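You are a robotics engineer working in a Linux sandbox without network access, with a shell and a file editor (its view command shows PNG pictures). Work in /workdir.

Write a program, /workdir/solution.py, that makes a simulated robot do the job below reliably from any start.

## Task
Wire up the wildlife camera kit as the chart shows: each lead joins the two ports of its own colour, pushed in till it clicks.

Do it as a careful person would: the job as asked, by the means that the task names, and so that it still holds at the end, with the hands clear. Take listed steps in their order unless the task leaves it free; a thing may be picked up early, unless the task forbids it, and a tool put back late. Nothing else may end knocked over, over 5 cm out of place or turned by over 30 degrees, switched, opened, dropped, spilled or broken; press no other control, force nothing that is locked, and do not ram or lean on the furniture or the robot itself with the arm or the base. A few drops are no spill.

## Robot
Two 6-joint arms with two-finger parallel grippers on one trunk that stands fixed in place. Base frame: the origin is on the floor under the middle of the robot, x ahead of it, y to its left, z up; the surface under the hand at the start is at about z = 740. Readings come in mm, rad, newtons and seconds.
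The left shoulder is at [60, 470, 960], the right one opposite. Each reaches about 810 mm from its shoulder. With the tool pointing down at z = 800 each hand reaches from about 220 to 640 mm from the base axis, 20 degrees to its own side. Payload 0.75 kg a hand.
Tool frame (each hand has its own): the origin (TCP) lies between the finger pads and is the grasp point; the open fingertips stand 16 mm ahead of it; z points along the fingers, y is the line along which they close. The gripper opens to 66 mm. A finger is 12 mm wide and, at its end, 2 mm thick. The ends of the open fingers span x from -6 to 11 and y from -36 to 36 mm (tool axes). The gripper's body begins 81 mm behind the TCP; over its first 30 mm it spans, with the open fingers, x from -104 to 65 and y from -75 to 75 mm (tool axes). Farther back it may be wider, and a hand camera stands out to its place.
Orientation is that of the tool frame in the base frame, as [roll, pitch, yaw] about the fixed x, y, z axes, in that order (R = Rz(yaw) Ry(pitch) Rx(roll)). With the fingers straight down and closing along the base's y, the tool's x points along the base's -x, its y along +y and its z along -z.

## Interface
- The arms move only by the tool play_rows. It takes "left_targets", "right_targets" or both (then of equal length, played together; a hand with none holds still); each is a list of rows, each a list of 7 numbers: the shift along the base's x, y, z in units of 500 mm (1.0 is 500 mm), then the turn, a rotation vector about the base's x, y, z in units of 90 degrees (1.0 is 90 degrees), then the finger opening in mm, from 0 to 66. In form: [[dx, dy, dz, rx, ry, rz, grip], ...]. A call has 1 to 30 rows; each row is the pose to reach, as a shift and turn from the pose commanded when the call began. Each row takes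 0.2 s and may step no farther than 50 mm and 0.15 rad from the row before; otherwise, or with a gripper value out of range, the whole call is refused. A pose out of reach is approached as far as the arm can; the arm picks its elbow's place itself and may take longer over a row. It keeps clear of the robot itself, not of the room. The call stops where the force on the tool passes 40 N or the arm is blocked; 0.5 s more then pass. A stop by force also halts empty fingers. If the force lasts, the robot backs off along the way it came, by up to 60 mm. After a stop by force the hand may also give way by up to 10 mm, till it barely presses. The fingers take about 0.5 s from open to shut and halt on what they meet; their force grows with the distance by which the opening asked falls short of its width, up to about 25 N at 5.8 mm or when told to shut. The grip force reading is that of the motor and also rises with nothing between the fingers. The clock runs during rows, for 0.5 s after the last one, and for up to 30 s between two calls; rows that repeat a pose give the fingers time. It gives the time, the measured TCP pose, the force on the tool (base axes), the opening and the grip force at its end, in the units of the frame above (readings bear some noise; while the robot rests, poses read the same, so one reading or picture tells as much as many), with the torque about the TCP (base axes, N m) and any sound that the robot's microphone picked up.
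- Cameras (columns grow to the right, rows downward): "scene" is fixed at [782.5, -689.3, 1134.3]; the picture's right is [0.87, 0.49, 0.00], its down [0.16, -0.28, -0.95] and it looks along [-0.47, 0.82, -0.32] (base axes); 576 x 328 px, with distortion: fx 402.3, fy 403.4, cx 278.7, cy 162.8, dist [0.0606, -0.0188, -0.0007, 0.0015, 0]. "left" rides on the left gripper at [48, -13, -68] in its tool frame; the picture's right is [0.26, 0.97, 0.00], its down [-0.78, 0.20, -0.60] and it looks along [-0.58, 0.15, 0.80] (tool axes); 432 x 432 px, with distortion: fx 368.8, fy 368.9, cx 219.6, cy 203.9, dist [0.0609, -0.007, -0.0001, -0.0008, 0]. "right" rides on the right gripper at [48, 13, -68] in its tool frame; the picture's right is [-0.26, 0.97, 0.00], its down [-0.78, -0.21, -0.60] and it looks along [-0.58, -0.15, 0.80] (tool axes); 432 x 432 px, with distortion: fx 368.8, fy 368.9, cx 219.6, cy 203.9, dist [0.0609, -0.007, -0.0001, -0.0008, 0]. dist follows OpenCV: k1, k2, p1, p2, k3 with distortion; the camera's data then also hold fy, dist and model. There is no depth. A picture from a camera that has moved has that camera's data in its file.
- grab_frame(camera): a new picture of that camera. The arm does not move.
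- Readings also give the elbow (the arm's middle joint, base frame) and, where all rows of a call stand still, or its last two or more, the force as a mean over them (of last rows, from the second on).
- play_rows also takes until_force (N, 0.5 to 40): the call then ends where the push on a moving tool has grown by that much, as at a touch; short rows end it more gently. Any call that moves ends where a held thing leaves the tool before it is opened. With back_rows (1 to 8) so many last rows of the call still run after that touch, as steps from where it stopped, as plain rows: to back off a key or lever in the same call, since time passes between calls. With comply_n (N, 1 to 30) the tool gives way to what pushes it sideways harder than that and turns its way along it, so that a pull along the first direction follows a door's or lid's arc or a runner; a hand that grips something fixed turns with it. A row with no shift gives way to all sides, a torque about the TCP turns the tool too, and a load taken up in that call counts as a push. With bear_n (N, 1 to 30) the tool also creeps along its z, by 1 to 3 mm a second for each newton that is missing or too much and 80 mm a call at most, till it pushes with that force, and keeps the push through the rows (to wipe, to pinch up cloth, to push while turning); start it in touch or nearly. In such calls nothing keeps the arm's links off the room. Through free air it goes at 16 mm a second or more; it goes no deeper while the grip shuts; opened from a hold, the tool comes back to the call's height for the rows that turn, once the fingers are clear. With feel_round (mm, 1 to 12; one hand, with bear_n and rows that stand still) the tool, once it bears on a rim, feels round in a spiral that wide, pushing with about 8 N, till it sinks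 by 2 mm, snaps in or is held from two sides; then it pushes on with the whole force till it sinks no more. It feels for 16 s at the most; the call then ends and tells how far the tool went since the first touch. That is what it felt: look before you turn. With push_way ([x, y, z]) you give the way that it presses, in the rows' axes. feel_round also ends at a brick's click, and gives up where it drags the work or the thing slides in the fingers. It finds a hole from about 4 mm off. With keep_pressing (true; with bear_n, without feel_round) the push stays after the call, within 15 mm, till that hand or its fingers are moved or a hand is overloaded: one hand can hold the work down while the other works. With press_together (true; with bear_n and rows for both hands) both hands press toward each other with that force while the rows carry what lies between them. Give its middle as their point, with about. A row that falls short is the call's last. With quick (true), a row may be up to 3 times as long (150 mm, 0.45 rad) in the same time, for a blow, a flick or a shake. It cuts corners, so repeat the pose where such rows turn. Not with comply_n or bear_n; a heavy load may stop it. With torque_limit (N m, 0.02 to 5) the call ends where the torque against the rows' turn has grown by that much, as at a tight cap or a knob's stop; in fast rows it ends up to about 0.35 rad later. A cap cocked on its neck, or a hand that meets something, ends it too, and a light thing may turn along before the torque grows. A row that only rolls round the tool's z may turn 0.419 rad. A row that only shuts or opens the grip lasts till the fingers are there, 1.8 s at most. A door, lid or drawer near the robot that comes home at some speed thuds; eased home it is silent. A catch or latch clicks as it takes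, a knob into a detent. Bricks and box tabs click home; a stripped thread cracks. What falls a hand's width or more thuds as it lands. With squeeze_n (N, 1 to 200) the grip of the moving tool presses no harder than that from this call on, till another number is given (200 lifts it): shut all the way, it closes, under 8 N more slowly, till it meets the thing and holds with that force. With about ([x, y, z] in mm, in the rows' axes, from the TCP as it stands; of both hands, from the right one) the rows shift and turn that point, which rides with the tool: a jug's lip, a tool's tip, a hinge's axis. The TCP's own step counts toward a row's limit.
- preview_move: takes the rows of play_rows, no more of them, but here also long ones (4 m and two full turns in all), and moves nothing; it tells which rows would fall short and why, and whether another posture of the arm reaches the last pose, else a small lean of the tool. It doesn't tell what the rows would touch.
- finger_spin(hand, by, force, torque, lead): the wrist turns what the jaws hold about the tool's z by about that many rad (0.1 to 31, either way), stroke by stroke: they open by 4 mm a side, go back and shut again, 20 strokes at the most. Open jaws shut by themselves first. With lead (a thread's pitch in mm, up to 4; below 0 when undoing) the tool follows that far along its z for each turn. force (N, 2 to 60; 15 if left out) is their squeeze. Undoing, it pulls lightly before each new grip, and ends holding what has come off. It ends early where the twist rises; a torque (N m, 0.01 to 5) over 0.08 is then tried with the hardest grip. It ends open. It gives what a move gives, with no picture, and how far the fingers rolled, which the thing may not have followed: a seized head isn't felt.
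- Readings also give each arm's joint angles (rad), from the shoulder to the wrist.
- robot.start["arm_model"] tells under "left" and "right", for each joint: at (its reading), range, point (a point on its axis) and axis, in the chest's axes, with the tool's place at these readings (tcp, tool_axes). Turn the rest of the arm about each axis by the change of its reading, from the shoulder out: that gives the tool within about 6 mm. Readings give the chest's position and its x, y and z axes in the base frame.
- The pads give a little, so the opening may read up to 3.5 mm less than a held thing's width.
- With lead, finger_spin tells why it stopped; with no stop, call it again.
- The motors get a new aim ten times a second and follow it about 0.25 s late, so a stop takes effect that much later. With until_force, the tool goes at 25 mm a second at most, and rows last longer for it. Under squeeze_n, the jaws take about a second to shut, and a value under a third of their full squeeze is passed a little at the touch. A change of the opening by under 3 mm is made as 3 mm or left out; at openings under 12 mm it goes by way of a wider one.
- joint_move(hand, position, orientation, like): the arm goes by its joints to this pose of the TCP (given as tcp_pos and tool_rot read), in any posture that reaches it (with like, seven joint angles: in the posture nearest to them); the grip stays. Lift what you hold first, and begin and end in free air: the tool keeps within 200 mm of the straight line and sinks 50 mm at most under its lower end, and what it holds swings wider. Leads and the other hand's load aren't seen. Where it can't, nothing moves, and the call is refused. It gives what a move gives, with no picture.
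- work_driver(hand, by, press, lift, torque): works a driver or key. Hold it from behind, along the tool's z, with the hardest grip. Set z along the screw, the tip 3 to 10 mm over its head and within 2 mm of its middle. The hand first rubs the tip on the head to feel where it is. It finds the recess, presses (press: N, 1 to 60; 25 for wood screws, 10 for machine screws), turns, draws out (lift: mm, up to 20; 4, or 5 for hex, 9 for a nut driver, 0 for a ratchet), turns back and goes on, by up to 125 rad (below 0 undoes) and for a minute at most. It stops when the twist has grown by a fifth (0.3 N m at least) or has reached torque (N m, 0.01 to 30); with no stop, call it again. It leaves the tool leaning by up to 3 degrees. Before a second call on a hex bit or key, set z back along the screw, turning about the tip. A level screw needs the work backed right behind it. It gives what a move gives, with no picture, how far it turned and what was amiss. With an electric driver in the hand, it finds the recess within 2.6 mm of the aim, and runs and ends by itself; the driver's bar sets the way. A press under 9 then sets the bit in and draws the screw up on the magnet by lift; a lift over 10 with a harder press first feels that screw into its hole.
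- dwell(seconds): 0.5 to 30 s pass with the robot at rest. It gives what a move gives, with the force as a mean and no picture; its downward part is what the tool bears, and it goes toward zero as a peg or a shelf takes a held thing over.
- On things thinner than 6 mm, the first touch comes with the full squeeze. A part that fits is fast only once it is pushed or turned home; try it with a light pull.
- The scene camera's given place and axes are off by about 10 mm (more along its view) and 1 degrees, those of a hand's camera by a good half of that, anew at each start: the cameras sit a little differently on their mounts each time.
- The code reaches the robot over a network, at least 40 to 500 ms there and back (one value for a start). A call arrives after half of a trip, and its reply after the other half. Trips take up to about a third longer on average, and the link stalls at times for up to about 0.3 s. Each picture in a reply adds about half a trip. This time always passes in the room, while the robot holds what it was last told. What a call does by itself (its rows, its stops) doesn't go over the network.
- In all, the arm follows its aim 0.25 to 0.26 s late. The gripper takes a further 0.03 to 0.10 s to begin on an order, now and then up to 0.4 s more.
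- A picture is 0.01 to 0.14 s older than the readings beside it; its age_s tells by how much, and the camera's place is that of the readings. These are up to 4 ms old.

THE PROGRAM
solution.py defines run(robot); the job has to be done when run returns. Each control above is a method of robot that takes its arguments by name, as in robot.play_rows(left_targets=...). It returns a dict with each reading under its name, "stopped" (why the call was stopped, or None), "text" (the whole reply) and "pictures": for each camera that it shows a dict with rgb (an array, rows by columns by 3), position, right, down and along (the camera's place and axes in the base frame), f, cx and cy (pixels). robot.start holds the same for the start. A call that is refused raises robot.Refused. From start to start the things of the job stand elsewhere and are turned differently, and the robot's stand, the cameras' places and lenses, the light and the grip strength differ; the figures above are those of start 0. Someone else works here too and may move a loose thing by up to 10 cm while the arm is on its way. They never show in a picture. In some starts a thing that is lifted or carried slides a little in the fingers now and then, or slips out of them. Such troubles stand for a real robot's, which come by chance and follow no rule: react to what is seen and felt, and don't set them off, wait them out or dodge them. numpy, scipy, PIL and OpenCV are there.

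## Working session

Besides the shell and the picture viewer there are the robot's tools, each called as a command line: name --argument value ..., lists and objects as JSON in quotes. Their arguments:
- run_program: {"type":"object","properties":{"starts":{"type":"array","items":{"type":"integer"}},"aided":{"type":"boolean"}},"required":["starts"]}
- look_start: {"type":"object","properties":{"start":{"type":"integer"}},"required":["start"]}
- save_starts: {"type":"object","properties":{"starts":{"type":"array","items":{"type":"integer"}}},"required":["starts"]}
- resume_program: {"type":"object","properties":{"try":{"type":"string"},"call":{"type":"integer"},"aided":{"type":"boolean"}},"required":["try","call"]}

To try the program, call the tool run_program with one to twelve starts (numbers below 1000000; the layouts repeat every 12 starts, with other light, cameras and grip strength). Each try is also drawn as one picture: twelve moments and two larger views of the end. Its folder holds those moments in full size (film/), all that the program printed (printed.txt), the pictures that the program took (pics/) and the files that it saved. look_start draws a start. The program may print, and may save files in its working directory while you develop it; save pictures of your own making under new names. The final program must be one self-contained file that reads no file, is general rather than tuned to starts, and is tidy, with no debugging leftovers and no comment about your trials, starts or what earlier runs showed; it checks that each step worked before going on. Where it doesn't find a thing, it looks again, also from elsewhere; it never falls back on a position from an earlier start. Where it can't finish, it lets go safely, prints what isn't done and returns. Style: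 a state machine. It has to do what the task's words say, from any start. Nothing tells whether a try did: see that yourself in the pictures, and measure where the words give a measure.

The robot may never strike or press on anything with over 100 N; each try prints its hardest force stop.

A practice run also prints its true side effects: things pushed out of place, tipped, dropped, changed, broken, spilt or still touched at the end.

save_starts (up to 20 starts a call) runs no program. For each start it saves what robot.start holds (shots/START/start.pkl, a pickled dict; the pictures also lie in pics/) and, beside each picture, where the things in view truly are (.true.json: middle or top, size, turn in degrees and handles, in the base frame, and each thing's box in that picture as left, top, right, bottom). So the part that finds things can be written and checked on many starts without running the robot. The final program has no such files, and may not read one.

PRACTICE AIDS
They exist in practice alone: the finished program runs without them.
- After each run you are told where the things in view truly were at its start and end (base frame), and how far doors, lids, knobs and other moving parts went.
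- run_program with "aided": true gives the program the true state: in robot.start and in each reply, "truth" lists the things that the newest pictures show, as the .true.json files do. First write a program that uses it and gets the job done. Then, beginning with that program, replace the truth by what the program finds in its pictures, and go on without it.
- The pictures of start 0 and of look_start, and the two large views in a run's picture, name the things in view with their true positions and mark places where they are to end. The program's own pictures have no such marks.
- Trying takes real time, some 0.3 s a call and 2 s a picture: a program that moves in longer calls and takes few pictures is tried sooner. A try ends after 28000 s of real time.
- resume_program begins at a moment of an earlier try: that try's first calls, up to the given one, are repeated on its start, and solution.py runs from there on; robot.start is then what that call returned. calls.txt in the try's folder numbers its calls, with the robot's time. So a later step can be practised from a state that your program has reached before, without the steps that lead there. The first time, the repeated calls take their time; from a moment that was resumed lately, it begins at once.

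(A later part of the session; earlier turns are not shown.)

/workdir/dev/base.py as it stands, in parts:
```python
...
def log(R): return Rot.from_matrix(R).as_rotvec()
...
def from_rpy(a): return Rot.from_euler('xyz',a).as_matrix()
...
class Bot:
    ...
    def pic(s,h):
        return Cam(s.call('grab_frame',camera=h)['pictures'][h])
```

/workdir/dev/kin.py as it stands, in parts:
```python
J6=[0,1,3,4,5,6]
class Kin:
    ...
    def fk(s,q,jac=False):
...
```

View /workdir/pics/s.png

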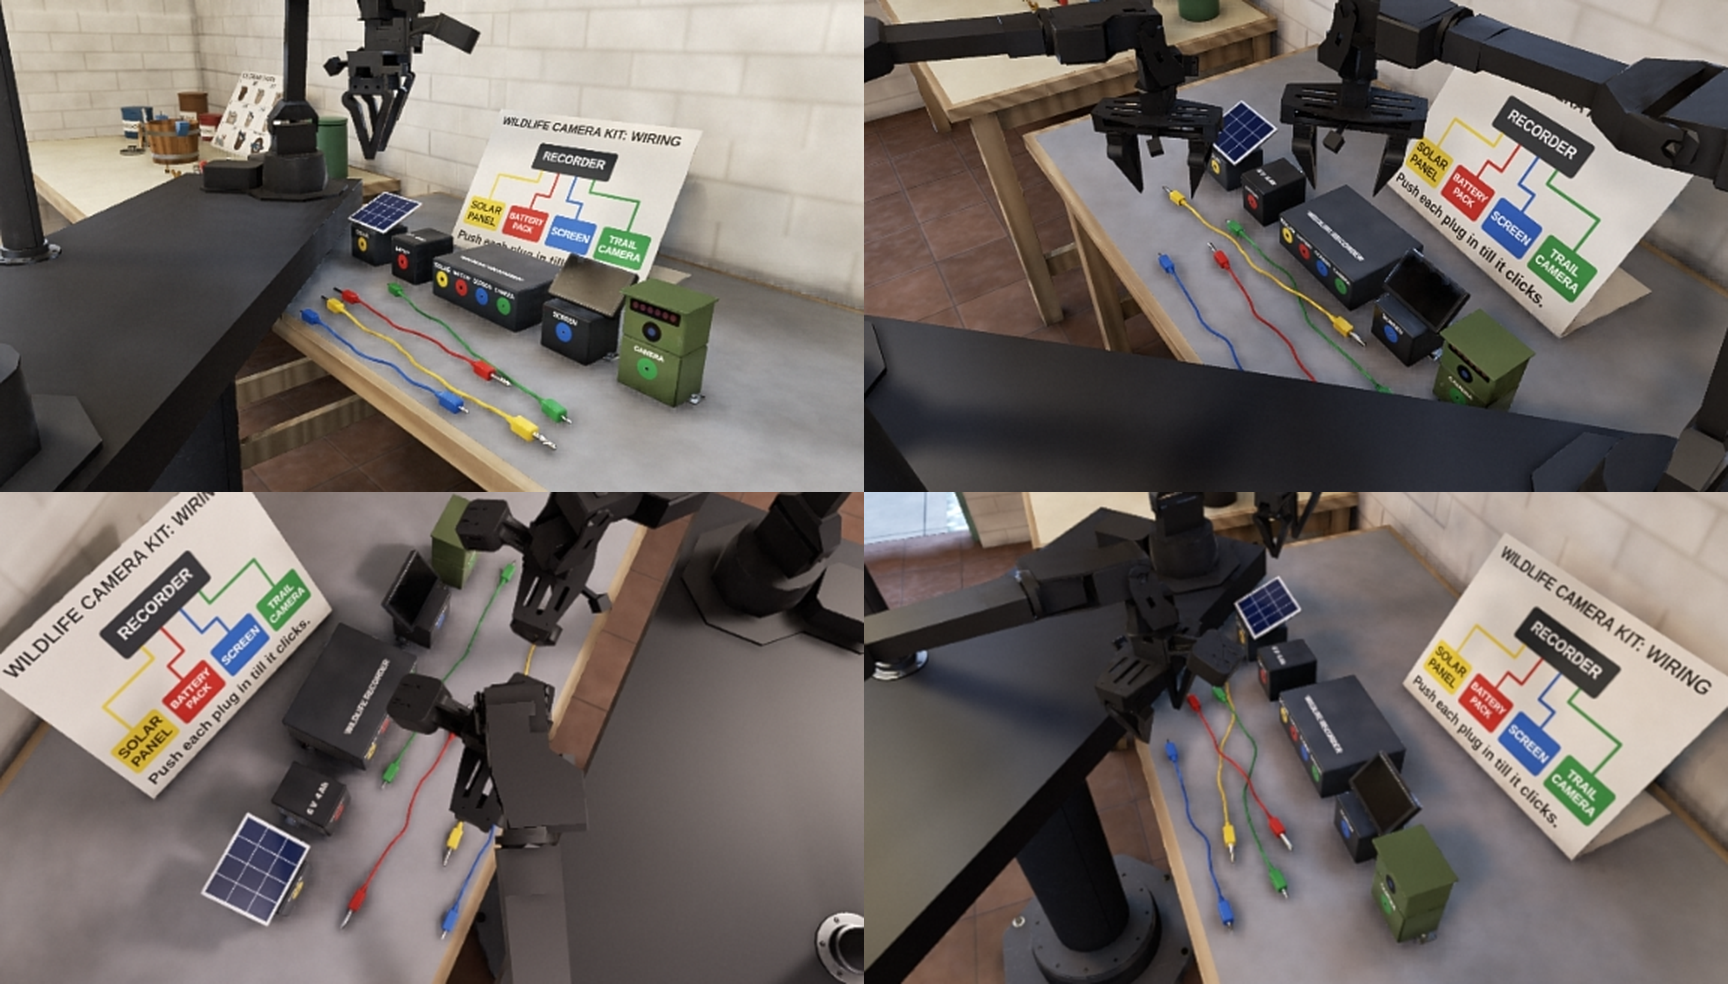

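```bash
cd /workdir; cat > dev/a15.py <<'E'
for f in('base','vis','kin','mov','draw'): exec(open(f'dev/{f}.py').read())
np.set_printoptions(suppress=True,precision=2,linewidth=220)
rec=pickle.load(open('runs/006_start0/rec.pkl','rb')); st=rec[0][2]
D=[];E=[]
for n,kw,r in rec:
    if n=='play_rows': last=r
    if n=='grab_frame' and kw['camera']=='left':
        K=Kin(st,'left'); q=np.array(last['left_joint angles'])[J6]; p,R=K.fk(q); pic=r['pictures']['left']
        Rc=np.column_stack([pic['right'],pic['down'],pic['along']])
        D.append(np.r_[R.T@(pic['position']-p),log(R.T@Rc)*1e3])
        p,R=np.array(last['left_tcp_pos']),from_rpy(last['left_tool_rot'])
        E.append(np.r_[R.T@(pic['position']-p),log(R.T@Rc)*1e3])
print(np.mean(D,0),np.std(D,0),np.std(E,0)); print({k:v for k,v in pic.items() if k!='rgb'}); print(last['text']); print(last.keys())
E
python3 dev/a15.py; cat runs/007_start5/printed.txt | head -30; python3 - <<'E'
import pickle
for s in range(0,32,3):
    st=pickle.load(open(f'/workdir/shots/{s}/start.pkl','rb')); print(st['chest position'],st['chest axes'],st['arm_model']['right']['point'][1])
E
```

```text
[  47.47  -12.37  -67.01 -543.02 -418.99 1263.48] [0.58 0.23 0.58 1.48 1.45 0.97] [0.42 0.21 0.53 1.26 1.39 0.99]
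{'position': array([355. , -40. , 973.2]), 'right': array([-0.88,  0.48,  0.01]), 'down': array([0.41, 0.73, 0.54]), 'along': array([ 0.25,  0.48, -0.84]), 'f': 368.8, 'cx': 219.6, 'cy': 203.9, 'fy': 368.9, 'dist': array([ 0.06, -0.01, -0.  , -0.  ,  0.  ]), 'model': 'radial', 'age_s': 0.033}
time_s: 284.9
left_tcp_pos: [258.2, 447.7, 1067.3]
left_tool_rot: [-3.124, -0.019, -3.14]
left_contact_force: [-0.6, 0.3, 0.2]
left_wrist_torque: [0.01, 0.02, 0.02]
left_width: 65.9
left_gripper_force: 0.0
left_joint angles: [0.093, -0.517, 0.0, 2.032, 0.019, 1.644, 0.096]
left_elbow: [-36.1, 479.1, 1250.1]
right_tcp_pos: [262.0, -449.9, 1064.7]
right_tool_rot: [-3.131, 0.005, 3.138]
right_contact_force: [1.1, -0.1, -2.0]
right_wrist_torque: [0.06, -0.12, 0.0]
right_width: 65.9
right_gripper_force: 0.1
right_joint angles: [0.11, -0.52, 0.0, 2.042, -0.01, 1.616, 0.112]
right_elbow: [-37.0, -480.9, 1250.1]
right joints allow a turn about the tool's z of: [2.967, -3.142]
chest position: [-0.0, -0.1, 959.9]
chest axes: [[1.0, 0.0, 0.0], [0.0, 1.0, 0.0], [0.0, 0.0, 1.0]]
dict_keys(['stopped', 'text', 'time_s', 'left_tcp_pos', 'left_tool_rot', 'left_contact_force', 'left_wrist_torque', 'left_width', 'left_gripper_force', 'left_joint angles', 'left_elbow', 'right_tcp_pos', 'right_tool_rot', 'right_contact_force', 'right_wrist_torque', 'right_width', 'right_gripper_force', 'right_joint angles', 'right_elbow', "right joints allow a turn about the tool's z of", 'chest position', 'chest axes', 'truth', 'pictures'])
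time_s: 1.9 left_tcp_pos: [260.7, 448.7, 1057.9] left_tool_rot: [3.139, -0.013, 3.141] left_contact_ (array([ 0.7, -1.3, -2.1]), array([ 0.1,  0.7, -0. ]))
time_s: 3.3 left_tcp_pos: [260.5, 448.8, 1057.5] left_tool_rot: [3.138, -0.014, 3.141] left_contact_ (array([ 0.7, -0.2, -1.9]), array([-0.2,  0.7, -0.1]))
left 0 [349.8 419.7 773.8] [0.8, 0.0, 2.2] [-0.02, 0.17, -0.09] [ 0.8 -4.7  4.1 -0.7 -9.2  5.3]
left 1 [349.7 420.1 767.6] [1.7, 0.0, 3.2] [-0.05, 0.15, 0.05] [ 0.8 -5.3  2.8  4.9 -3.1 -2.4]
left 2 [349.4 420.2 762.6] [-2.8, 0.9, 12.3] [-0.02, 0.34, 0.04] [ 0.8 -0.7  0.8  1.4 -3.1 -1.2]
stopped in row 2 (left hand): the force on the tool passed its limit at 48 N (the readings are from after the stop); the commanded pose is now the measured one
left 3 [349.3 420.1 762.7] [-4.1, 0.2, 6.8] [0.0, 0.05, -0.05] [ -1.2  27.9  -8.7 -15.2 -10.   19.1]
stopped in row 2 (left hand): the force on the tool passed its limit at 44 N (the readings are from after the stop); the commanded pose is now the measured one
left 4 [349.2 420.  762.7] [-4.7, 1.6, 8.0] [0.03, 0.04, -0.08] [ -3.2  55.5 -16.9 -31.5 -23.7  34. ]
stopped in row 2 (left hand): the force on the tool passed its limit at 41 N (the readings are from after the stop); the commanded pose is now the measured one
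left 5 [349.1 420.  762.8] [-3.7, 0.7, 6.6] [0.01, 0.01, -0.05] [ -5.2  86.2 -22.7 -54.4 -40.1  57.6]
left 6 [349.3 420.1 762.4] [-17.2, 4.7, 34.7] [0.05, 0.66, -0.02] [ -5.2 110.8 -31.1 -59.  -51.   64.8]
left 0 [351.2 419.5 794.1] [1.8, -0.6, 2.6] [0.12, 0.08, 0.12] [-16.2  47.1   4.2 -14.3 -65.2  22.4]
left 1 [350.2 420.2 788. ] [-1.1, -0.2, 2.8] [0.13, 0.06, 0.11] [-16.2  48.5   2.5 -18.4 -67.8  31.5]
left 2 [350.1 420.3 781.9] [-0.4, 0.4, 2.6] [0.12, 0.04, 0.15] [-16.2  50.1   0.3 -19.6 -65.9  31.6]
left 3 [349.2 420.7 775.9] [-0.8, 1.3, 3.1] [0.14, 0.07, 0.12] [-16.2  49.8  -2.3 -25.1 -66.6  31.9]
left 4 [349.1 421.2 770.2] [-1.5, 0.2, 2.9] [0.14, 0.04, 0.09] [-16.2  51.6  -5.4 -22.9 -66.   33.3]
left 5 [348.2 421.2 763.4] [-1.8, 0.6, 3.2] [0.12, 0.04, 0.12] [-16.2  49.6  -8.9 -24.8 -62.9  31.7]
left 6 [347.7 421.7 757. ] [-2.8, 1.3, 3.1] [0.13, 0.02, 0.15] [-16.2  49.6 -10.9 -22.9 -61.4  30.2]
left 7 [347.3 422.4 753.4] [-8.5, 1.8, 14.8] [-0.07, 0.04, -0.04] [-17.2  56.7 -15.3 -26.2 -66.6  37.7]
left 8 [347.5 422.5 753. ] [-12.5, 0.5, 31.5] [-0.07, 0.2, 0.07] [-19.2  72.9 -16.1 -37.6 -81.3  52.2]
(array([ 2.6, -0.5, 13.1]), array([ 0.2, -0.5,  0.2]))
right 0 [ 349.8 -419.3  773.9] [1.6, -0.7, 2.2] [0.02, 0.19, 0.05] [  1.4  -4.7  -1.   30.    3.8 -29.5]
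right 1 [ 348.7 -420.   767.2] [1.1, 0.9, 3.4] [0.02, 0.19, -0.04] [  1.4  -9.3  -2.4  28.5   8.9 -29.2]
right 2 [ 347.8 -420.2  761.3] [0.8, 0.5, 3.7] [0.04, 0.24, -0.01] [  1.4  -4.8  -6.3  21.1   5.9 -22.1]
right 3 [ 347.8 -420.5  759.9] [-13.9, -3.2, 32.3] [-0.04, 0.56, -0.03] [  3.4  15.8 -12.9  15.6   2.  -13.8]
right 0 [ 350.  -420.9  774.6] [1.0, 1.2, 2.1] [-0.12, 0.05, -0.13] [ -1.7  -2.8   1.1   7.1  -4.3 -11.4]
right 1 [ 348.4 -421.1  768.3] [0.6, 0.3, 3.0] [-0.18, 0.06, -0.11] [ 0.3 -3.3 -2.7 -0.9 -2.9 -5.4]
right 2 [ 347.6 -421.5  762.2] [-1.0, 0.7, 1.8] [-0.16, 0.06, -0.13] [ 0.3 -3.8 -4.9 -0.1 -3.  -3.2]
right 3 [ 346.4 -422.2  755.9] [-3.3, -1.1, 8.2] [-0.01, 0.06, -0.05] [-1.7 -4.  -7.5 -1.6 -3.7 -5. ]
[-0.0, -0.1, 959.9] [[1.0, 0.0, 0.0], [0.0, 1.0, 0.0], [0.0, 0.0, 1.0]] [60.0, -470.0, 0.0]
[-0.1, 0.0, 960.0] [[1.0, 0.0, 0.0], [0.0, 1.0, 0.0], [0.0, 0.0, 1.0]] [60.0, -470.0, 0.0]
[-0.1, 0.1, 960.0] [[1.0, -0.0004, 0.0], [0.0004, 1.0, 0.0], [0.0, 0.0, 1.0]] [60.0, -470.0, 0.0]
[0.1, -0.1, 960.0] [[1.0, -0.0004, 0.0], [0.0004, 1.0, 0.0], [0.0, 0.0, 1.0]] [60.0, -470.0, 0.0]
[0.2, -0.2, 960.0] [[1.0, 0.0002, 0.0], [-0.0002, 1.0, 0.0], [0.0, 0.0, 1.0]] [60.0, -470.0, 0.0]
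[0.1, -0.0, 959.8] [[1.0, 0.0, 0.0], [0.0, 1.0, 0.0], [0.0, 0.0, 1.0]] [60.0, -470.0, 0.0]
[-0.0, 0.0, 959.9] [[1.0, 0.0, 0.0], [0.0, 1.0, 0.0], [0.0, 0.0, 1.0]] [60.0, -470.0, 0.0]
[-0.1, 0.1, 960.0] [[1.0, -0.0004, 0.0], [0.0004, 1.0, 0.0], [0.0, 0.0, 1.0]] [60.0, -470.0, 0.0]
[-0.1, -0.2, 959.9] [[1.0, 0.0, 0.0], [0.0, 1.0, 0.0], [0.0, 0.0, 1.0]] [60.0, -470.0, 0.0]
[0.1, 0.0, 960.0] [[1.0, 0.0, 0.0], [0.0, 1.0, 0.0], [0.0, 0.0, 1.0]] [60.0, -470.0, 0.0]
[-0.1, -0.1, 959.9] [[1.0, -0.0004, 0.0], [0.0004, 1.0, 0.0], [0.0, 0.0, 1.0]] [60.0, -470.0, 0.0]
```

```bash
mkdir -p /workdir/src && cd /workdir && cat > src/10_geometry.py <<'E'
"""Wires up the wildlife camera kit: each lead is plugged into the two ports of its own colour.

Lengths are in mm and angles in rad. A plug's frame has its origin in the middle of the body and
x along the pin; a port's frame has its origin in the hole's mouth, x into the hole and z up.
"""
import itertools
import math
from collections import namedtuple

import cv2
import numpy as np
from scipy.spatial.transform import Rotation

SIDES = ("left", "right")
COLOURS = ("yellow", "red", "blue", "green")

# The kit.
TABLE_Z = 740.0
PORT_Z = TABLE_Z + 36.0
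RING_RADIUS = 13.0
BODY = np.array([15.0, 7.5, 7.5])  # half sizes of a plug's body
BODY_ROUNDING = 2.0
LYING_Z = TABLE_Z + BODY[2]
PIN = {"yellow": 30.0, "red": 30.0, "blue": 14.0, "green": 14.0}

UP = np.array([0.0, 0.0, 1.0])


# ---------------------------------------------------------------------------------- geometry

def unit(vector):
    return vector / np.linalg.norm(vector, axis=-1, keepdims=True)


def wrap(angle):
    return (angle + math.pi) % math.tau - math.pi


def turn(vector):
    """The rotation matrix of a rotation vector."""
    return cv2.Rodrigues(np.array(vector, float))[0]


def turn_of(matrix):
    """The rotation vector of a rotation matrix."""
    return cv2.Rodrigues(np.array(matrix, float))[0].ravel()


def level(yaw):
    return turn([0.0, 0.0, yaw])


def squared_up(matrix):
    u, _, vt = np.linalg.svd(np.array(matrix, float))
    return u @ vt


def tool_axes(heading, tilt):
    """Fingers down and closing across the heading, with their tips leaning toward it by tilt."""
    return level(heading) @ turn([0.0, math.pi - tilt, 0.0])


def heading_of(axes):
    """The heading of a frame, taken from its y axis so that a tilt does not matter."""
    return math.atan2(-axes[0, 1], axes[1, 1])


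def grid(*axes):
    return np.array(list(itertools.product(*axes)), float)


class Pose:
    """A rigid frame. Calling it carries points from the frame into its parent."""

    def __init__(self, p=(0, 0, 0), R=np.eye(3)):
        self.p, self.R = np.array(p, float), R

    def __call__(self, points):
        return self.p + np.asarray(points, float) @ self.R.T

    def __matmul__(self, other):
        return Pose(self(other.p), self.R @ other.R)

    def inverse(self):
        return Pose(-self.p @ self.R, self.R.T)

    def local(self, points):
        return (np.asarray(points, float) - self.p) @ self.R

    def moved(self, shift, rotation=(0, 0, 0)):
        """Shifted and turned about its origin, in the parent's axes."""
        return Pose(self.p + shift, turn(rotation) @ self.R)

    def stepped(self, shift, rotation=(0, 0, 0)):
        """Shifted and turned in its own axes."""
        return self @ Pose(shift, turn(rotation))

    def at_height(self, z):
        return Pose([self.p[0], self.p[1], z], self.R)

    def way_to(self, other):
        """The shift and the rotation vector that lead to the other frame, in the parent's axes."""
        return np.r_[other.p - self.p, turn_of(other.R @ self.R.T)]

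    @property
    def heading(self):
        return heading_of(self.R)


E
cat > src/20_vision.py <<'E'
# ------------------------------------------------------------------------------------ vision

HUES = {"yellow": (49, 9), "red": (2, 11), "blue": (219, 11), "green": (130, 26)}
LEAST_SATURATION = {"yellow": 0.48, "red": 0.55, "blue": 0.47, "green": 0.33}

# Points of a model's outline, their outward normals in the picture, and the edges found there.
Edges = namedtuple("Edges", "points normals pixels")
Fit = namedtuple("Fit", "pose edges share rms spread")


def sample(image, pixels):
    pixels = np.asarray(pixels, np.float32)
    rows = pixels.reshape(-1, pixels.shape[-2], 2)
    values = cv2.remap(image, rows, None, cv2.INTER_LINEAR, borderMode=cv2.BORDER_REPLICATE)
    return values.reshape(pixels.shape[:-1])


class View:
    """An undistorted, white-balanced picture with the pose of its camera."""

    def __init__(self, picture):
        axes = squared_up(np.column_stack([picture[k] for k in ("right", "down", "along")]))
        self.pose = self.read_pose = Pose(picture["position"], axes)
        self.focal = np.array([picture["f"], picture.get("fy", picture["f"])], float)
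        self.centre = np.array([picture["cx"], picture["cy"]], float)
        lens = np.vstack([np.column_stack([np.diag(self.focal), self.centre]), UP])
        distortion = np.array(picture.get("dist", np.zeros(5)), float)
        rgb = cv2.undistort(np.ascontiguousarray(picture["rgb"][..., :3]), lens, distortion)
        rgb = cv2.GaussianBlur(rgb.astype(np.float32), (0, 0), 0.8)
        top = rgb.max(2)
        grey = (top > 60) & (top < 240) & (top - rgb.min(2) < 0.3 * top)
        cast = np.median(rgb[grey], 0) if grey.sum() > 2000 else np.ones(3)
        self.rgb = (rgb * (cast.mean() / cast) ** 0.8).astype(np.float32)
        self.hsv = cv2.cvtColor(self.rgb / 255, cv2.COLOR_RGB2HSV)
        self.size = np.array(rgb.shape[1::-1])
        self.bloom = 0.25  # pixels by which a coloured patch looks too wide

    def project(self, points):
        local = self.pose.local(points)
        return local[..., :2] / np.maximum(local[..., 2:], 1e-3) * self.focal + self.centre

    def scale(self, points):
        """Pixels per mm at these points."""
        return self.focal[0] / np.maximum(self.pose.local(points)[..., 2], 1e-3)

    def at_height(self, pixels, z):
        """Where the rays through these pixels meet a level plane."""
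        flat = (np.asarray(pixels, float) - self.centre) / self.focal
        rays = np.concatenate([flat, np.ones_like(flat[..., :1])], -1) @ self.pose.R.T
        return self.pose.p + rays * (z - self.pose.p[2]) / np.minimum(rays[..., 2:], -1e-3)

    def shows(self, pixels, margin=4):
        return ((pixels > margin) & (pixels < self.size - 1 - margin)).all(-1)

    def mask(self, colour):
        hue, width = HUES[colour]
        h, s, v = cv2.split(self.hsv)
        near = np.abs((h - hue + 180) % 360 - 180) < width
        mask = (near & (s > LEAST_SATURATION[colour]) & (s * v > 0.09)).astype(np.uint8)
        return cv2.morphologyEx(mask, cv2.MORPH_CLOSE, np.ones((3, 3), np.uint8))

    def strength(self, colour):
        """How much of the colour each pixel holds."""
        r, g, b = cv2.split(self.rgb)
        if colour == "yellow":
            amount = np.minimum(r, g) - b - np.maximum(2 * np.abs(0.9 * r - g) - 0.3 * r, 0)
        else:
            own, *others = {"red": (r, g, b), "green": (g, r, b), "blue": (b, r, g)}[colour]
            amount = own - np.maximum(*others)
        return np.maximum(amount, 0)

    def misfit(self, points, edges):
        """Pixels by which points lie outside their edges, and the gradient of that by each point."""
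        local = self.pose.local(points)
        lateral = edges.normals * self.focal / local[:, 2:]
        axial = -(lateral * local[:, :2]).sum(1) / local[:, 2]
        error = ((self.project(points) - edges.pixels) * edges.normals).sum(1) + self.bloom
        return error, np.column_stack([lateral, axial]) @ self.pose.R.T


def outward_normals(view, pose, points, tangents, outward):
    pixels = view.project(pose(points))
    along = view.project(pose(points + 0.1 * tangents)) - pixels
    normals = unit(along[:, ::-1] * [1, -1])
    away = view.project(pose(points + 0.1 * outward)) - pixels
    return normals * np.sign((normals * away).sum(1))[:, None]


def ring_outline(view, pose):
    angles = np.linspace(0, math.tau, 48, endpoint=False)
    outward = np.column_stack([0 * angles, np.cos(angles), np.sin(angles)])
    points = RING_RADIUS * outward
    return points, outward_normals(view, pose, points, np.cross([1, 0, 0], outward), outward)


def plug_outline(view, pose):
    """The silhouette of a plug's body, without the part that its boot and cable may cover."""
    eye = pose.local(view.pose.p)
    corners = grid(*[(-1, 1)] * 3) * (BODY - BODY_ROUNDING)
    pixels = view.project(pose(corners))
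    hull = cv2.convexHull(pixels.astype(np.float32), returnPoints=False).ravel()
    rows = []
    for i, j in zip(hull, np.roll(hull, -1)):
        a, b = corners[i], corners[j]
        outward = unit(np.cross(a - eye, b - eye))
        outward *= np.sign(outward @ a)
        count = int(np.clip(np.linalg.norm(pixels[i] - pixels[j]) / 4, 1, 12))
        rows += [(a + (k + 0.5) / count * (b - a) + BODY_ROUNDING * outward, b - a, outward)
                 for k in range(count)]
    points, tangents, outward = np.array(rows).transpose(1, 0, 2)
    tail = grid(np.arange(-16, -45, -3), [0], [0])
    gaps = np.linalg.norm(np.cross(tail - eye, unit(points - eye)[:, None]), axis=2)
    free = gaps.min(1) > 5.2
    return points[free], outward_normals(view, pose, points, unit(tangents), outward)[free]


def finger_outline(opening):
    """The outline function of the two fingertips as a hand's own camera sees them."""
    half = opening / 2
    lines = (([-1.3, half, 16], [-0.36, 0.1, -1], 30, [-1, -0.3, 0]),
             ([-1.3, half, 16], [1, 0, 0], 9, [0, -0.5, 1]),
             ([8.6, half + 2, 16], [0.2, 0.43, -1], 16, [1, 0.3, 0]))
    one = np.array([(np.add(start, np.multiply(t, way)), way, outward)
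                    for start, way, length, outward in lines for t in np.linspace(1, length, 8)])
    points, tangents, outward = np.concatenate([one, one * [1, -1, 1]]).transpose(1, 0, 2)
    return lambda view, pose: (points, outward_normals(view, pose, points, tangents, outward))


def trace_edges(image, pixels, normals, reach):
    """Along each normal, the place where the image falls off, and whether there is one."""
    steps = np.arange(-reach - 3, reach + 3.01, 0.5)
    profile = sample(image, pixels[:, None] + steps[:, None] * normals[:, None])
    inner, outer, middles = profile[:, :-12], profile[:, 12:], steps[6:-6]
    fall = (profile[:, 4:-8] - profile[:, 8:-4]) * (1 - 0.4 * (middles / reach) ** 2)
    fall *= (outer < 0.5 * inner) & (inner > 14)
    best = fall.argmax(1)
    window = np.take_along_axis(profile, best[:, None] + np.arange(13), 1)
    high, low = window[:, :3].mean(1, keepdims=True), window[:, -3:].mean(1, keepdims=True)
    filled = np.clip((window[:, 1:-1] - low) / np.maximum(high - low, 1), 0, 1).sum(1)
    return pixels + (middles[best] - 2.75 + 0.5 * filled)[:, None] * normals, fall.max(1) > 6


def align(view, edges, guess, sigmas, state, tolerance):
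    """Refines the step from a guessed pose that lays the points on their edges."""
    prior = np.diag(np.asarray(sigmas, float) ** -2)
    for width in tolerance * np.array([2, 2, 1, 1, 1, 1]):
        pose = guess.stepped(state[:3], state[3:])
        points = pose(edges.points)
        error, gradient = view.misfit(points, edges)
        slope = np.hstack([gradient @ guess.R, np.cross(points - pose.p, gradient) @ guess.R])
        weighted = slope.T / (0.6 * (1 + (error / width) ** 2)) ** 2
        information = weighted @ slope + prior
        state = state - np.linalg.solve(information, weighted @ error + prior @ state)
    return state, error, np.sqrt(np.diag(np.linalg.inv(information)))


def fit_outline(view, image, outline, guess, sigmas, reaches=(10, 6, 3, 3), hidden=None):
    """The pose near a guess (sigmas along its own axes) at which an outline fits the image."""
    state = np.zeros(6)
    for reach in reaches:
        pose = guess.stepped(state[:3], state[3:])
        points, normals = outline(view, pose)
        pixels = view.project(pose(points))
        visible = view.shows(pixels)
        if hidden is not None and len(points):
            visible &= sample(hidden, pixels) < 0.5
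        if visible.sum() < 6:
            return None
        found, good = trace_edges(image, pixels, normals, reach)
        good &= visible & view.shows(found)
        if good.sum() < 6:
            return None
        edges = Edges(points[good], normals[good], found[good])
        state, error, spread = align(view, edges, guess, sigmas, state, max(0.7, reach / 3))
    close = np.abs(error) < 1.3
    if close.sum() < 6:
        return None
    return Fit(guess.stepped(state[:3], state[3:]), Edges(*(part[close] for part in edges)),
               close.sum() / visible.sum(), math.sqrt(np.mean(error[close] ** 2)), spread)


def best_shift(view, image, outline, guess, shifts, gap):
    """The guess, stepped by that shift at which the image differs most across the outline."""
    points, normals = outline(view, guess)
    pixels = view.project(guess(shifts[:, None] + points))
    contrast = sample(image, pixels - gap * normals) - sample(image, pixels + gap * normals)
    return guess.stepped(shifts[(contrast * view.shows(pixels, 8)).mean(1).argmax()])


def find_rings(view, colour):
    """The middles of all whole port rings of one colour."""
    strength, middles = view.strength(colour), []
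    for contour in cv2.findContours(view.mask(colour), cv2.RETR_EXTERNAL, cv2.CHAIN_APPROX_NONE)[0]:
        if len(contour) < 24 or not view.shows(contour[:, 0], 2).all():
            continue
        centre, sizes, _ = cv2.fitEllipse(contour)
        minor, major = sorted(size + 1 for size in sizes)
        area = cv2.contourArea(contour) + 0.55 * len(contour)
        middle = view.at_height(centre, PORT_Z)
        if (minor < 0.3 * major or abs(area / (math.pi * minor * major / 4) - 1) > 0.08
                or not 0.75 < major / 2 / view.scale(middle) / RING_RADIUS < 1.3):
            continue
        around = grid(*[np.linspace(-1, 1, 7)] * 2) * minor
        hole, ring = (sample(strength, centre + share * around) for share in (0.08, 0.28))
        if hole.min() < 0.8 * np.median(ring):
            middles.append(middle)
    return middles


E
cat > src/30_hand.py <<'E'
# -------------------------------------------------------------------------------------- arms

JOINTS = [0, 1, 3, 4, 5, 6]  # the readings hold a seventh, fixed joint
HAND_LENGTH = 200.0  # from the wrist to the TCP


class Setback(Exception):
    """A step did not work out."""


class Chain:
    """The kinematics of one arm."""

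    def __init__(self, start, side):
        model, chest = start["arm_model"][side], np.round(start["chest position"])
        self.rest = np.array(model["at"])[JOINTS]
        self.points = np.array(model["point"])[JOINTS] + chest
        self.axes = unit(np.array(model["axis"])[JOINTS])
        self.tool = Pose(model["tcp"] + chest, squared_up(np.transpose(model["tool_axes"])))
        # The limits keep off the straight elbow and the straight wrist.
        self.low, self.high = (np.array(model["range"])[JOINTS] + [0.1, -0.1]).T
        self.low[[2, 4]] = 0.45, 0.25

    def forward(self, q):
        """The tool's pose, and a point and the direction of each joint's axis."""
        p, R, points, axes = np.zeros(3), np.eye(3), [], []
        for point, axis, angle in zip(self.points, self.axes, q - self.rest):
            points.append(p + R @ point)
            axes.append(R @ axis)
            R = R @ turn(axis * angle)
            p = points[-1] - R @ point
        return Pose(p, R) @ self.tool, np.array(points), np.array(axes)

    def pose(self, q):
        return self.forward(q)[0]

    def jacobian(self, q, point):
        _, points, axes = self.forward(q)
        return np.vstack([np.cross(axes, point - points).T, axes.T])

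    def bearing(self, pose):
        """The direction in which the wrist lies from the shoulder."""
        way = pose([0, 0, -HAND_LENGTH]) - self.points[1]
        return math.atan2(way[1], way[0])

    def inverse(self, pose, q=None):
        """The joint angles for a pose, near q or in the usual posture; None if there are none."""
        if q is None:
            bearing = self.bearing(pose)
            q = np.array([-bearing, 0.7, 1.1, 0.0, 1.2, wrap(pose.heading - bearing)])
        weights = np.repeat([1.0, HAND_LENGTH], 3)
        for _ in range(30):
            now = self.pose(q)
            error = now.way_to(pose) * weights
            if np.linalg.norm(error) < 0.02:
                return q if (q > self.low).all() and (q < self.high).all() else None
            slope = self.jacobian(q, now.p) * weights[:, None]
            step = np.linalg.solve(slope.T @ slope + 4 * np.eye(6), slope.T @ error)
            q = q + step * min(1.0, 0.5 / np.abs(step).max())
        return None

    def lead(self, q, sense):
        """By how much a command must lead each joint against weight and friction."""
        tool, points, axes = self.forward(q)
        masses = ((0.91, points[2]), (0.45, points[4]), (0.85, tool([-8, 0, -95])))
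        load = sum(np.cross(at - points[1], -9.81e-3 * mass * UP) @ axes[1] for mass, at in masses)
        sag = np.array([0, -5 - 1.7 * load, -8.5, 0, 0, 0])
        friction = np.array([2.5, 4 + 1.55 * abs(load), 8, 3, 3, 3])
        return (sag + friction * sense) / 1000


class Hand:
    """One arm with its gripper and camera. Its poses are calibrated ones, not the readings."""

    def __init__(self, robot, side):
        self.robot, self.side = robot, side
        self.chain = Chain(robot.start, side)
        self.opening = 66.0
        self.offsets = np.zeros(6)  # true minus read joint angles
        self.mount_error = np.zeros(6)
        self.bloom = 0.25
        self.take(robot.start)
        self.aim = self.read_pose  # the pose last commanded
        self.read_mount = self.read_pose.inverse() @ View(robot.start["pictures"][side]).pose
        self.sense = np.zeros(6)  # the way in which each joint moved last
        self.trim = np.zeros(6)  # what the friction model has been missing

    def take(self, reply):
        def read(name):
            return np.array(reply[f"{self.side}_{name}"], float)

        self.q = read("joint angles")[JOINTS]
        self.read_pose = Pose(read("tcp_pos"), Rotation.from_euler("xyz", read("tool_rot")).as_matrix())
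        self.force, self.width = read("contact_force"), float(read("width"))

    @property
    def pose(self):
        return self.chain.pose(self.q + self.offsets)

    @property
    def mount(self):
        return self.read_mount.moved(self.mount_error[:3], self.mount_error[3:])

    def place(self, view):
        """Gives a view of this hand's camera its calibrated pose."""
        error = self.chain.pose(view.q + self.offsets) @ self.chain.pose(view.q).inverse()
        view.tool = error @ view.read_pose @ self.read_mount.inverse()
        view.pose, view.bloom = view.tool @ self.mount, self.bloom

    def look(self):
        view = View(self.robot.grab_frame(camera=self.side)["pictures"][self.side])
        view.hand, view.q = self, self.q
        self.place(view)
        return view

    def route(self, goal, start=None):
        """Joint angles along the straight way to a pose, or None if the arm cannot follow it."""
        q = self.q + self.offsets if start is None else start
        origin, end = self.chain.pose(q), self.chain.inverse(goal)
        if end is None:
            return None
        # The heading turns that way round which keeps the last joint in its range.
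        swing = (end[5] - end[0]) - (q[5] - q[0])
        swing += wrap(goal.heading - origin.heading - swing)
        lean = turn_of(level(-swing) @ goal.R @ origin.R.T)
        count = math.ceil(max(1, np.linalg.norm(goal.p - origin.p) / 25,
                              math.hypot(swing, np.linalg.norm(lean)) / 0.09))
        route = []
        for t in np.arange(1, count + 1) / count:
            between = Pose(origin.p + t * (goal.p - origin.p), level(t * swing) @ turn(t * lean) @ origin.R)
            q = self.chain.inverse(between, q)
            if q is None:
                return None
            route.append(q)
        return route

    def play(self, aims, **options):
        """Sends commanded poses as they are."""
        rows = []
        for aim in aims:
            way = self.aim.way_to(aim)
            rows.append([*(way[:3] / 500).tolist(), *(way[3:] / (math.pi / 2)).tolist(), float(self.opening)])
        reply = self.robot.play_rows(**{f"{self.side}_targets": rows}, **options)
        self.take(reply)
        self.aim = self.read_pose if reply["stopped"] else aims[-1]
        return reply

    def follow(self, route):
        """Moves through free air along joint angles, making up for weight and friction."""
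        last, aims = self.q + self.offsets, [self.aim]
        for q in route:
            self.sense = np.where(np.abs(q - last) > 0.001, np.sign(q - last), self.sense)
            command = q - self.offsets + self.chain.lead(q, self.sense) + self.trim
            way = aims[-1].way_to(self.chain.pose(command))
            count = math.ceil(max(1, np.linalg.norm(way[:3]) / 48, np.linalg.norm(way[3:]) / 0.14))
            aims += [aims[-1].moved(t * way[:3], t * way[3:]) for t in np.arange(1, count + 1) / count]
            last = q
        aims = aims[1:] + aims[-1:]
        for first in range(0, len(aims), 20):
            reply = self.play(aims[first:first + 20])
            if reply["stopped"]:
                raise Setback(f"the {self.side} hand was stopped: {reply['stopped']}")
        self.trim = np.clip(command - self.q - self.chain.lead(last, self.sense), -0.012, 0.012)

    def go(self, goal, tolerance=None):
        """Goes straight to a pose and, with a tolerance, corrects till it is that close."""
        route = self.route(goal)
        if route is None:
            raise Setback(f"the {self.side} hand cannot reach its goal")
        self.follow(route)
        for _ in range(3):
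            if tolerance is None or np.linalg.norm(self.pose.p - goal.p) < tolerance:
                break
            self.follow(route[-1:])

    def swing_to(self, goal):
        """Goes to a pose in free air by its joints, which also makes the commanded pose known."""
        q = self.chain.inverse(goal) - self.offsets
        aim = self.chain.pose(q)
        reply = self.robot.joint_move(hand=self.side, position=aim.p.tolist(),
                                      orientation=Rotation.from_matrix(aim.R).as_euler("xyz").tolist(),
                                      like=np.insert(q, 2, 0.0).tolist())
        self.take(reply)
        self.aim = self.read_pose if reply["stopped"] else aim
        self.trim = np.zeros(6)


E
cat > src/40_site.py <<'E'
# ------------------------------------------------------------------- ports and calibration

VIEW_SLACK = np.repeat([2.0, 0.005], 3)  # what the calibration leaves open in a single view
HAND_SIGMAS = np.r_[0.015, 0.015, 0.02, 0.035, 0.035, 0.035, [7.0] * 3, [0.009] * 3, 0.2]


class Port:
    def __init__(self, colour, p):
        self.colour, self.p = colour, p
        self.sightings = 0
        self.filled = False


class Site:
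    """The row of ports. It is estimated together with the errors of both arms and cameras."""

    def __init__(self, hands, origin, yaw):
        self.hands, self.origin, self.yaw = hands, origin, yaw
        self.ports, self.views, self.fingers = [], [], []

    @classmethod
    def from_rings(cls, hands, rings):
        """The row that most of the ring middles lie along, or None if too few agree."""
        rings, best = np.array(rings).reshape(-1, 3), []
        for a, b in itertools.combinations(rings, 2):
            if np.linalg.norm(b - a) > 200:
                near = rings[np.abs((rings - a) @ unit(np.cross(b - a, UP))) < 25]
                best = max(best, near, key=len)
        if len(best) < 4:
            return None
        origin = best.mean(0)
        normal = np.linalg.svd(best[:, :2] - origin[:2])[2][1]
        normal *= np.sign(normal @ origin[:2])
        return cls(hands, origin, math.atan2(normal[1], normal[0]))

    @property
    def frame(self):
        """On the table under the ports: x into the devices, y along the row."""
        return Pose(self.origin, level(self.yaw)).at_height(TABLE_Z)

    def pose_of(self, port):
        return Pose(port.p, level(self.yaw))

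    def ports_of(self, colour):
        """The two best seen ports of a colour, the left one first."""
        own = sorted((p for p in self.ports if p.colour == colour), key=lambda p: -p.sightings)
        return sorted(own[:2], key=lambda port: -self.frame.local(port.p)[1])

    def add_view(self, view):
        """Notes the rings that a view shows."""
        view.rings, view.slack = [], np.zeros(6)
        for colour in COLOURS:
            for middle in find_rings(view, colour):
                if abs(self.frame.local(middle)[0]) > 45:
                    continue
                fit = fit_outline(view, view.strength(colour), ring_outline,
                                  Pose(middle, level(self.yaw)), [30, 30, 30, 0.001, 0.1, 0.15])
                if not fit or fit.share < 0.9 or fit.rms > 0.3 or abs(fit.pose.p[2] - PORT_Z) > 35:
                    continue
                port = next((p for p in self.ports
                             if p.colour == colour and np.linalg.norm(p.p - middle) < 70), None)
                if port is None:
                    port = Port(colour, middle)
                    self.ports.append(port)
                port.sightings += 1
                view.rings.append((port, fit.edges))
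        if view.rings:
            self.views.append(view)

    def add_fingers(self, views):
        """Finds the open fingers in views of one hand, which ties its camera to its fingertips."""
        hand, view = views[0].hand, copy.copy(views[0])
        light = np.percentile([v.rgb.max(2) for v in views], 80, axis=0).astype(np.float32)
        dark = np.maximum(cv2.blur(cv2.dilate(light, np.ones((25, 25))), (9, 9)) - light, 0)
        view.pose, view.bloom, outline = hand.read_mount, 0.0, finger_outline(hand.width)
        guess = best_shift(view, -np.log(light + 10), outline, Pose(), grid(*[range(-20, 21, 2)] * 3), 5)
        fit = fit_outline(view, dark, outline, guess, [8, 8, 8, 0.009, 0.009, 0.009], (12, 8, 5, 3, 3))
        if fit and len(fit.edges.points) >= 18:
            self.fingers.append((view, fit.edges))
            hand.mount_error[:3] = -fit.pose.p
            return True
        return False

    def adjust(self, rounds=6):
        """Bundle adjustment over all views so far."""
        count = 29 + 3 * len(self.ports)
        for _ in range(rounds):
            matrix, vector, slacks = np.zeros((count, count)), np.zeros(count), []
            for slope, error in self.prior_terms(count):
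                matrix += slope.T @ slope
                vector += slope.T @ error
            for view in self.views:
                slope, own, error = self.view_terms(view, count)
                inverse = np.linalg.inv(own.T @ own + np.diag(VIEW_SLACK ** -2))
                link, pull = own.T @ slope, own.T @ error + view.slack / VIEW_SLACK ** 2
                matrix += slope.T @ slope - link.T @ inverse @ link
                vector += slope.T @ error - link.T @ inverse @ pull
                slacks.append((view, inverse @ link, inverse @ pull))
            step = -np.linalg.solve(matrix, vector)
            for view, link, pull in slacks:
                view.slack = view.slack - pull - link @ step
            for hand, part in zip(self.hands, step[:26].reshape(2, 13)):
                hand.offsets = hand.offsets + part[:6]
                hand.mount_error = hand.mount_error + part[6:12]
                hand.bloom += part[12]
            self.origin = self.origin + step[27] * self.frame.R[:, 0]
            self.yaw += step[26]
            for port, part in zip(self.ports, step[29:].reshape(-1, 3)):
                port.p = port.p + part

    def prior_terms(self, count):
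        """Weighted slopes and errors of what is known without the rings."""
        columns, frame = np.eye(count), self.frame
        for k, hand in enumerate(self.hands):
            values = np.r_[hand.offsets, hand.mount_error, hand.bloom - 0.25]
            yield columns[13 * k:13 * k + 13] / HAND_SIGMAS[:, None], values / HAND_SIGMAS
        for view, edges in self.fingers:
            view.pose, first = view.hand.mount, 13 * self.hands.index(view.hand) + 6
            error, gradient = view.misfit(edges.points, edges)
            slope = -np.hstack([gradient, np.cross(edges.points - view.pose.p, gradient)])
            yield slope @ columns[first:first + 6] / 0.7, error / 0.7
        yield columns[26:29] * [[1], [0.01], [1]], np.zeros(3)
        for k, port in enumerate(self.ports):
            own, (depth, side, _) = columns[29 + 3 * k:32 + 3 * k], frame.local(port.p)
            slope = [frame.R[:, 0] @ own + side * columns[26] - columns[27], own[2], 0.01 * frame.R[:, 1] @ own]
            weight = 2.0 / (1 + depth ** 2 / 100 + (port.p[2] - PORT_Z) ** 2 / 100)
            yield weight * np.array(slope), weight * np.array([depth, port.p[2] - PORT_Z, 0])

    def view_terms(self, view, count):
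        """Weighted slopes (by the shared and by the view's own unknowns) and errors of one view."""
        hand, first = view.hand, 13 * self.hands.index(view.hand)
        hand.place(view)
        view.pose = view.pose.moved(view.slack[:3], view.slack[3:])
        by_hand = np.hstack([hand.chain.jacobian(view.q + hand.offsets, view.pose.p),
                             np.kron(np.eye(2), view.tool.R)])
        terms = []
        for port, edges in view.rings:
            points = self.pose_of(port)(edges.points)
            error, gradient = view.misfit(points, edges)
            own = -np.hstack([gradient, np.cross(points - view.pose.p, gradient)])
            slope, column = np.zeros((len(error), count)), 29 + 3 * self.ports.index(port)
            slope[:, first:first + 13] = np.column_stack([own @ by_hand, np.ones_like(error)])
            slope[:, 26] = np.cross(points - port.p, gradient)[:, 2]
            slope[:, column:column + 3] = gradient
            weight = 1 / math.sqrt(0.4 ** 2 + np.mean(error ** 2))
            terms.append((weight * slope, weight * own, weight * error))
        return [np.concatenate(part) for part in zip(*terms)]


E
sed -i 's/^import itertools/import copy\nimport itertools/' src/10_geometry.py
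```

```text
(no output)
```

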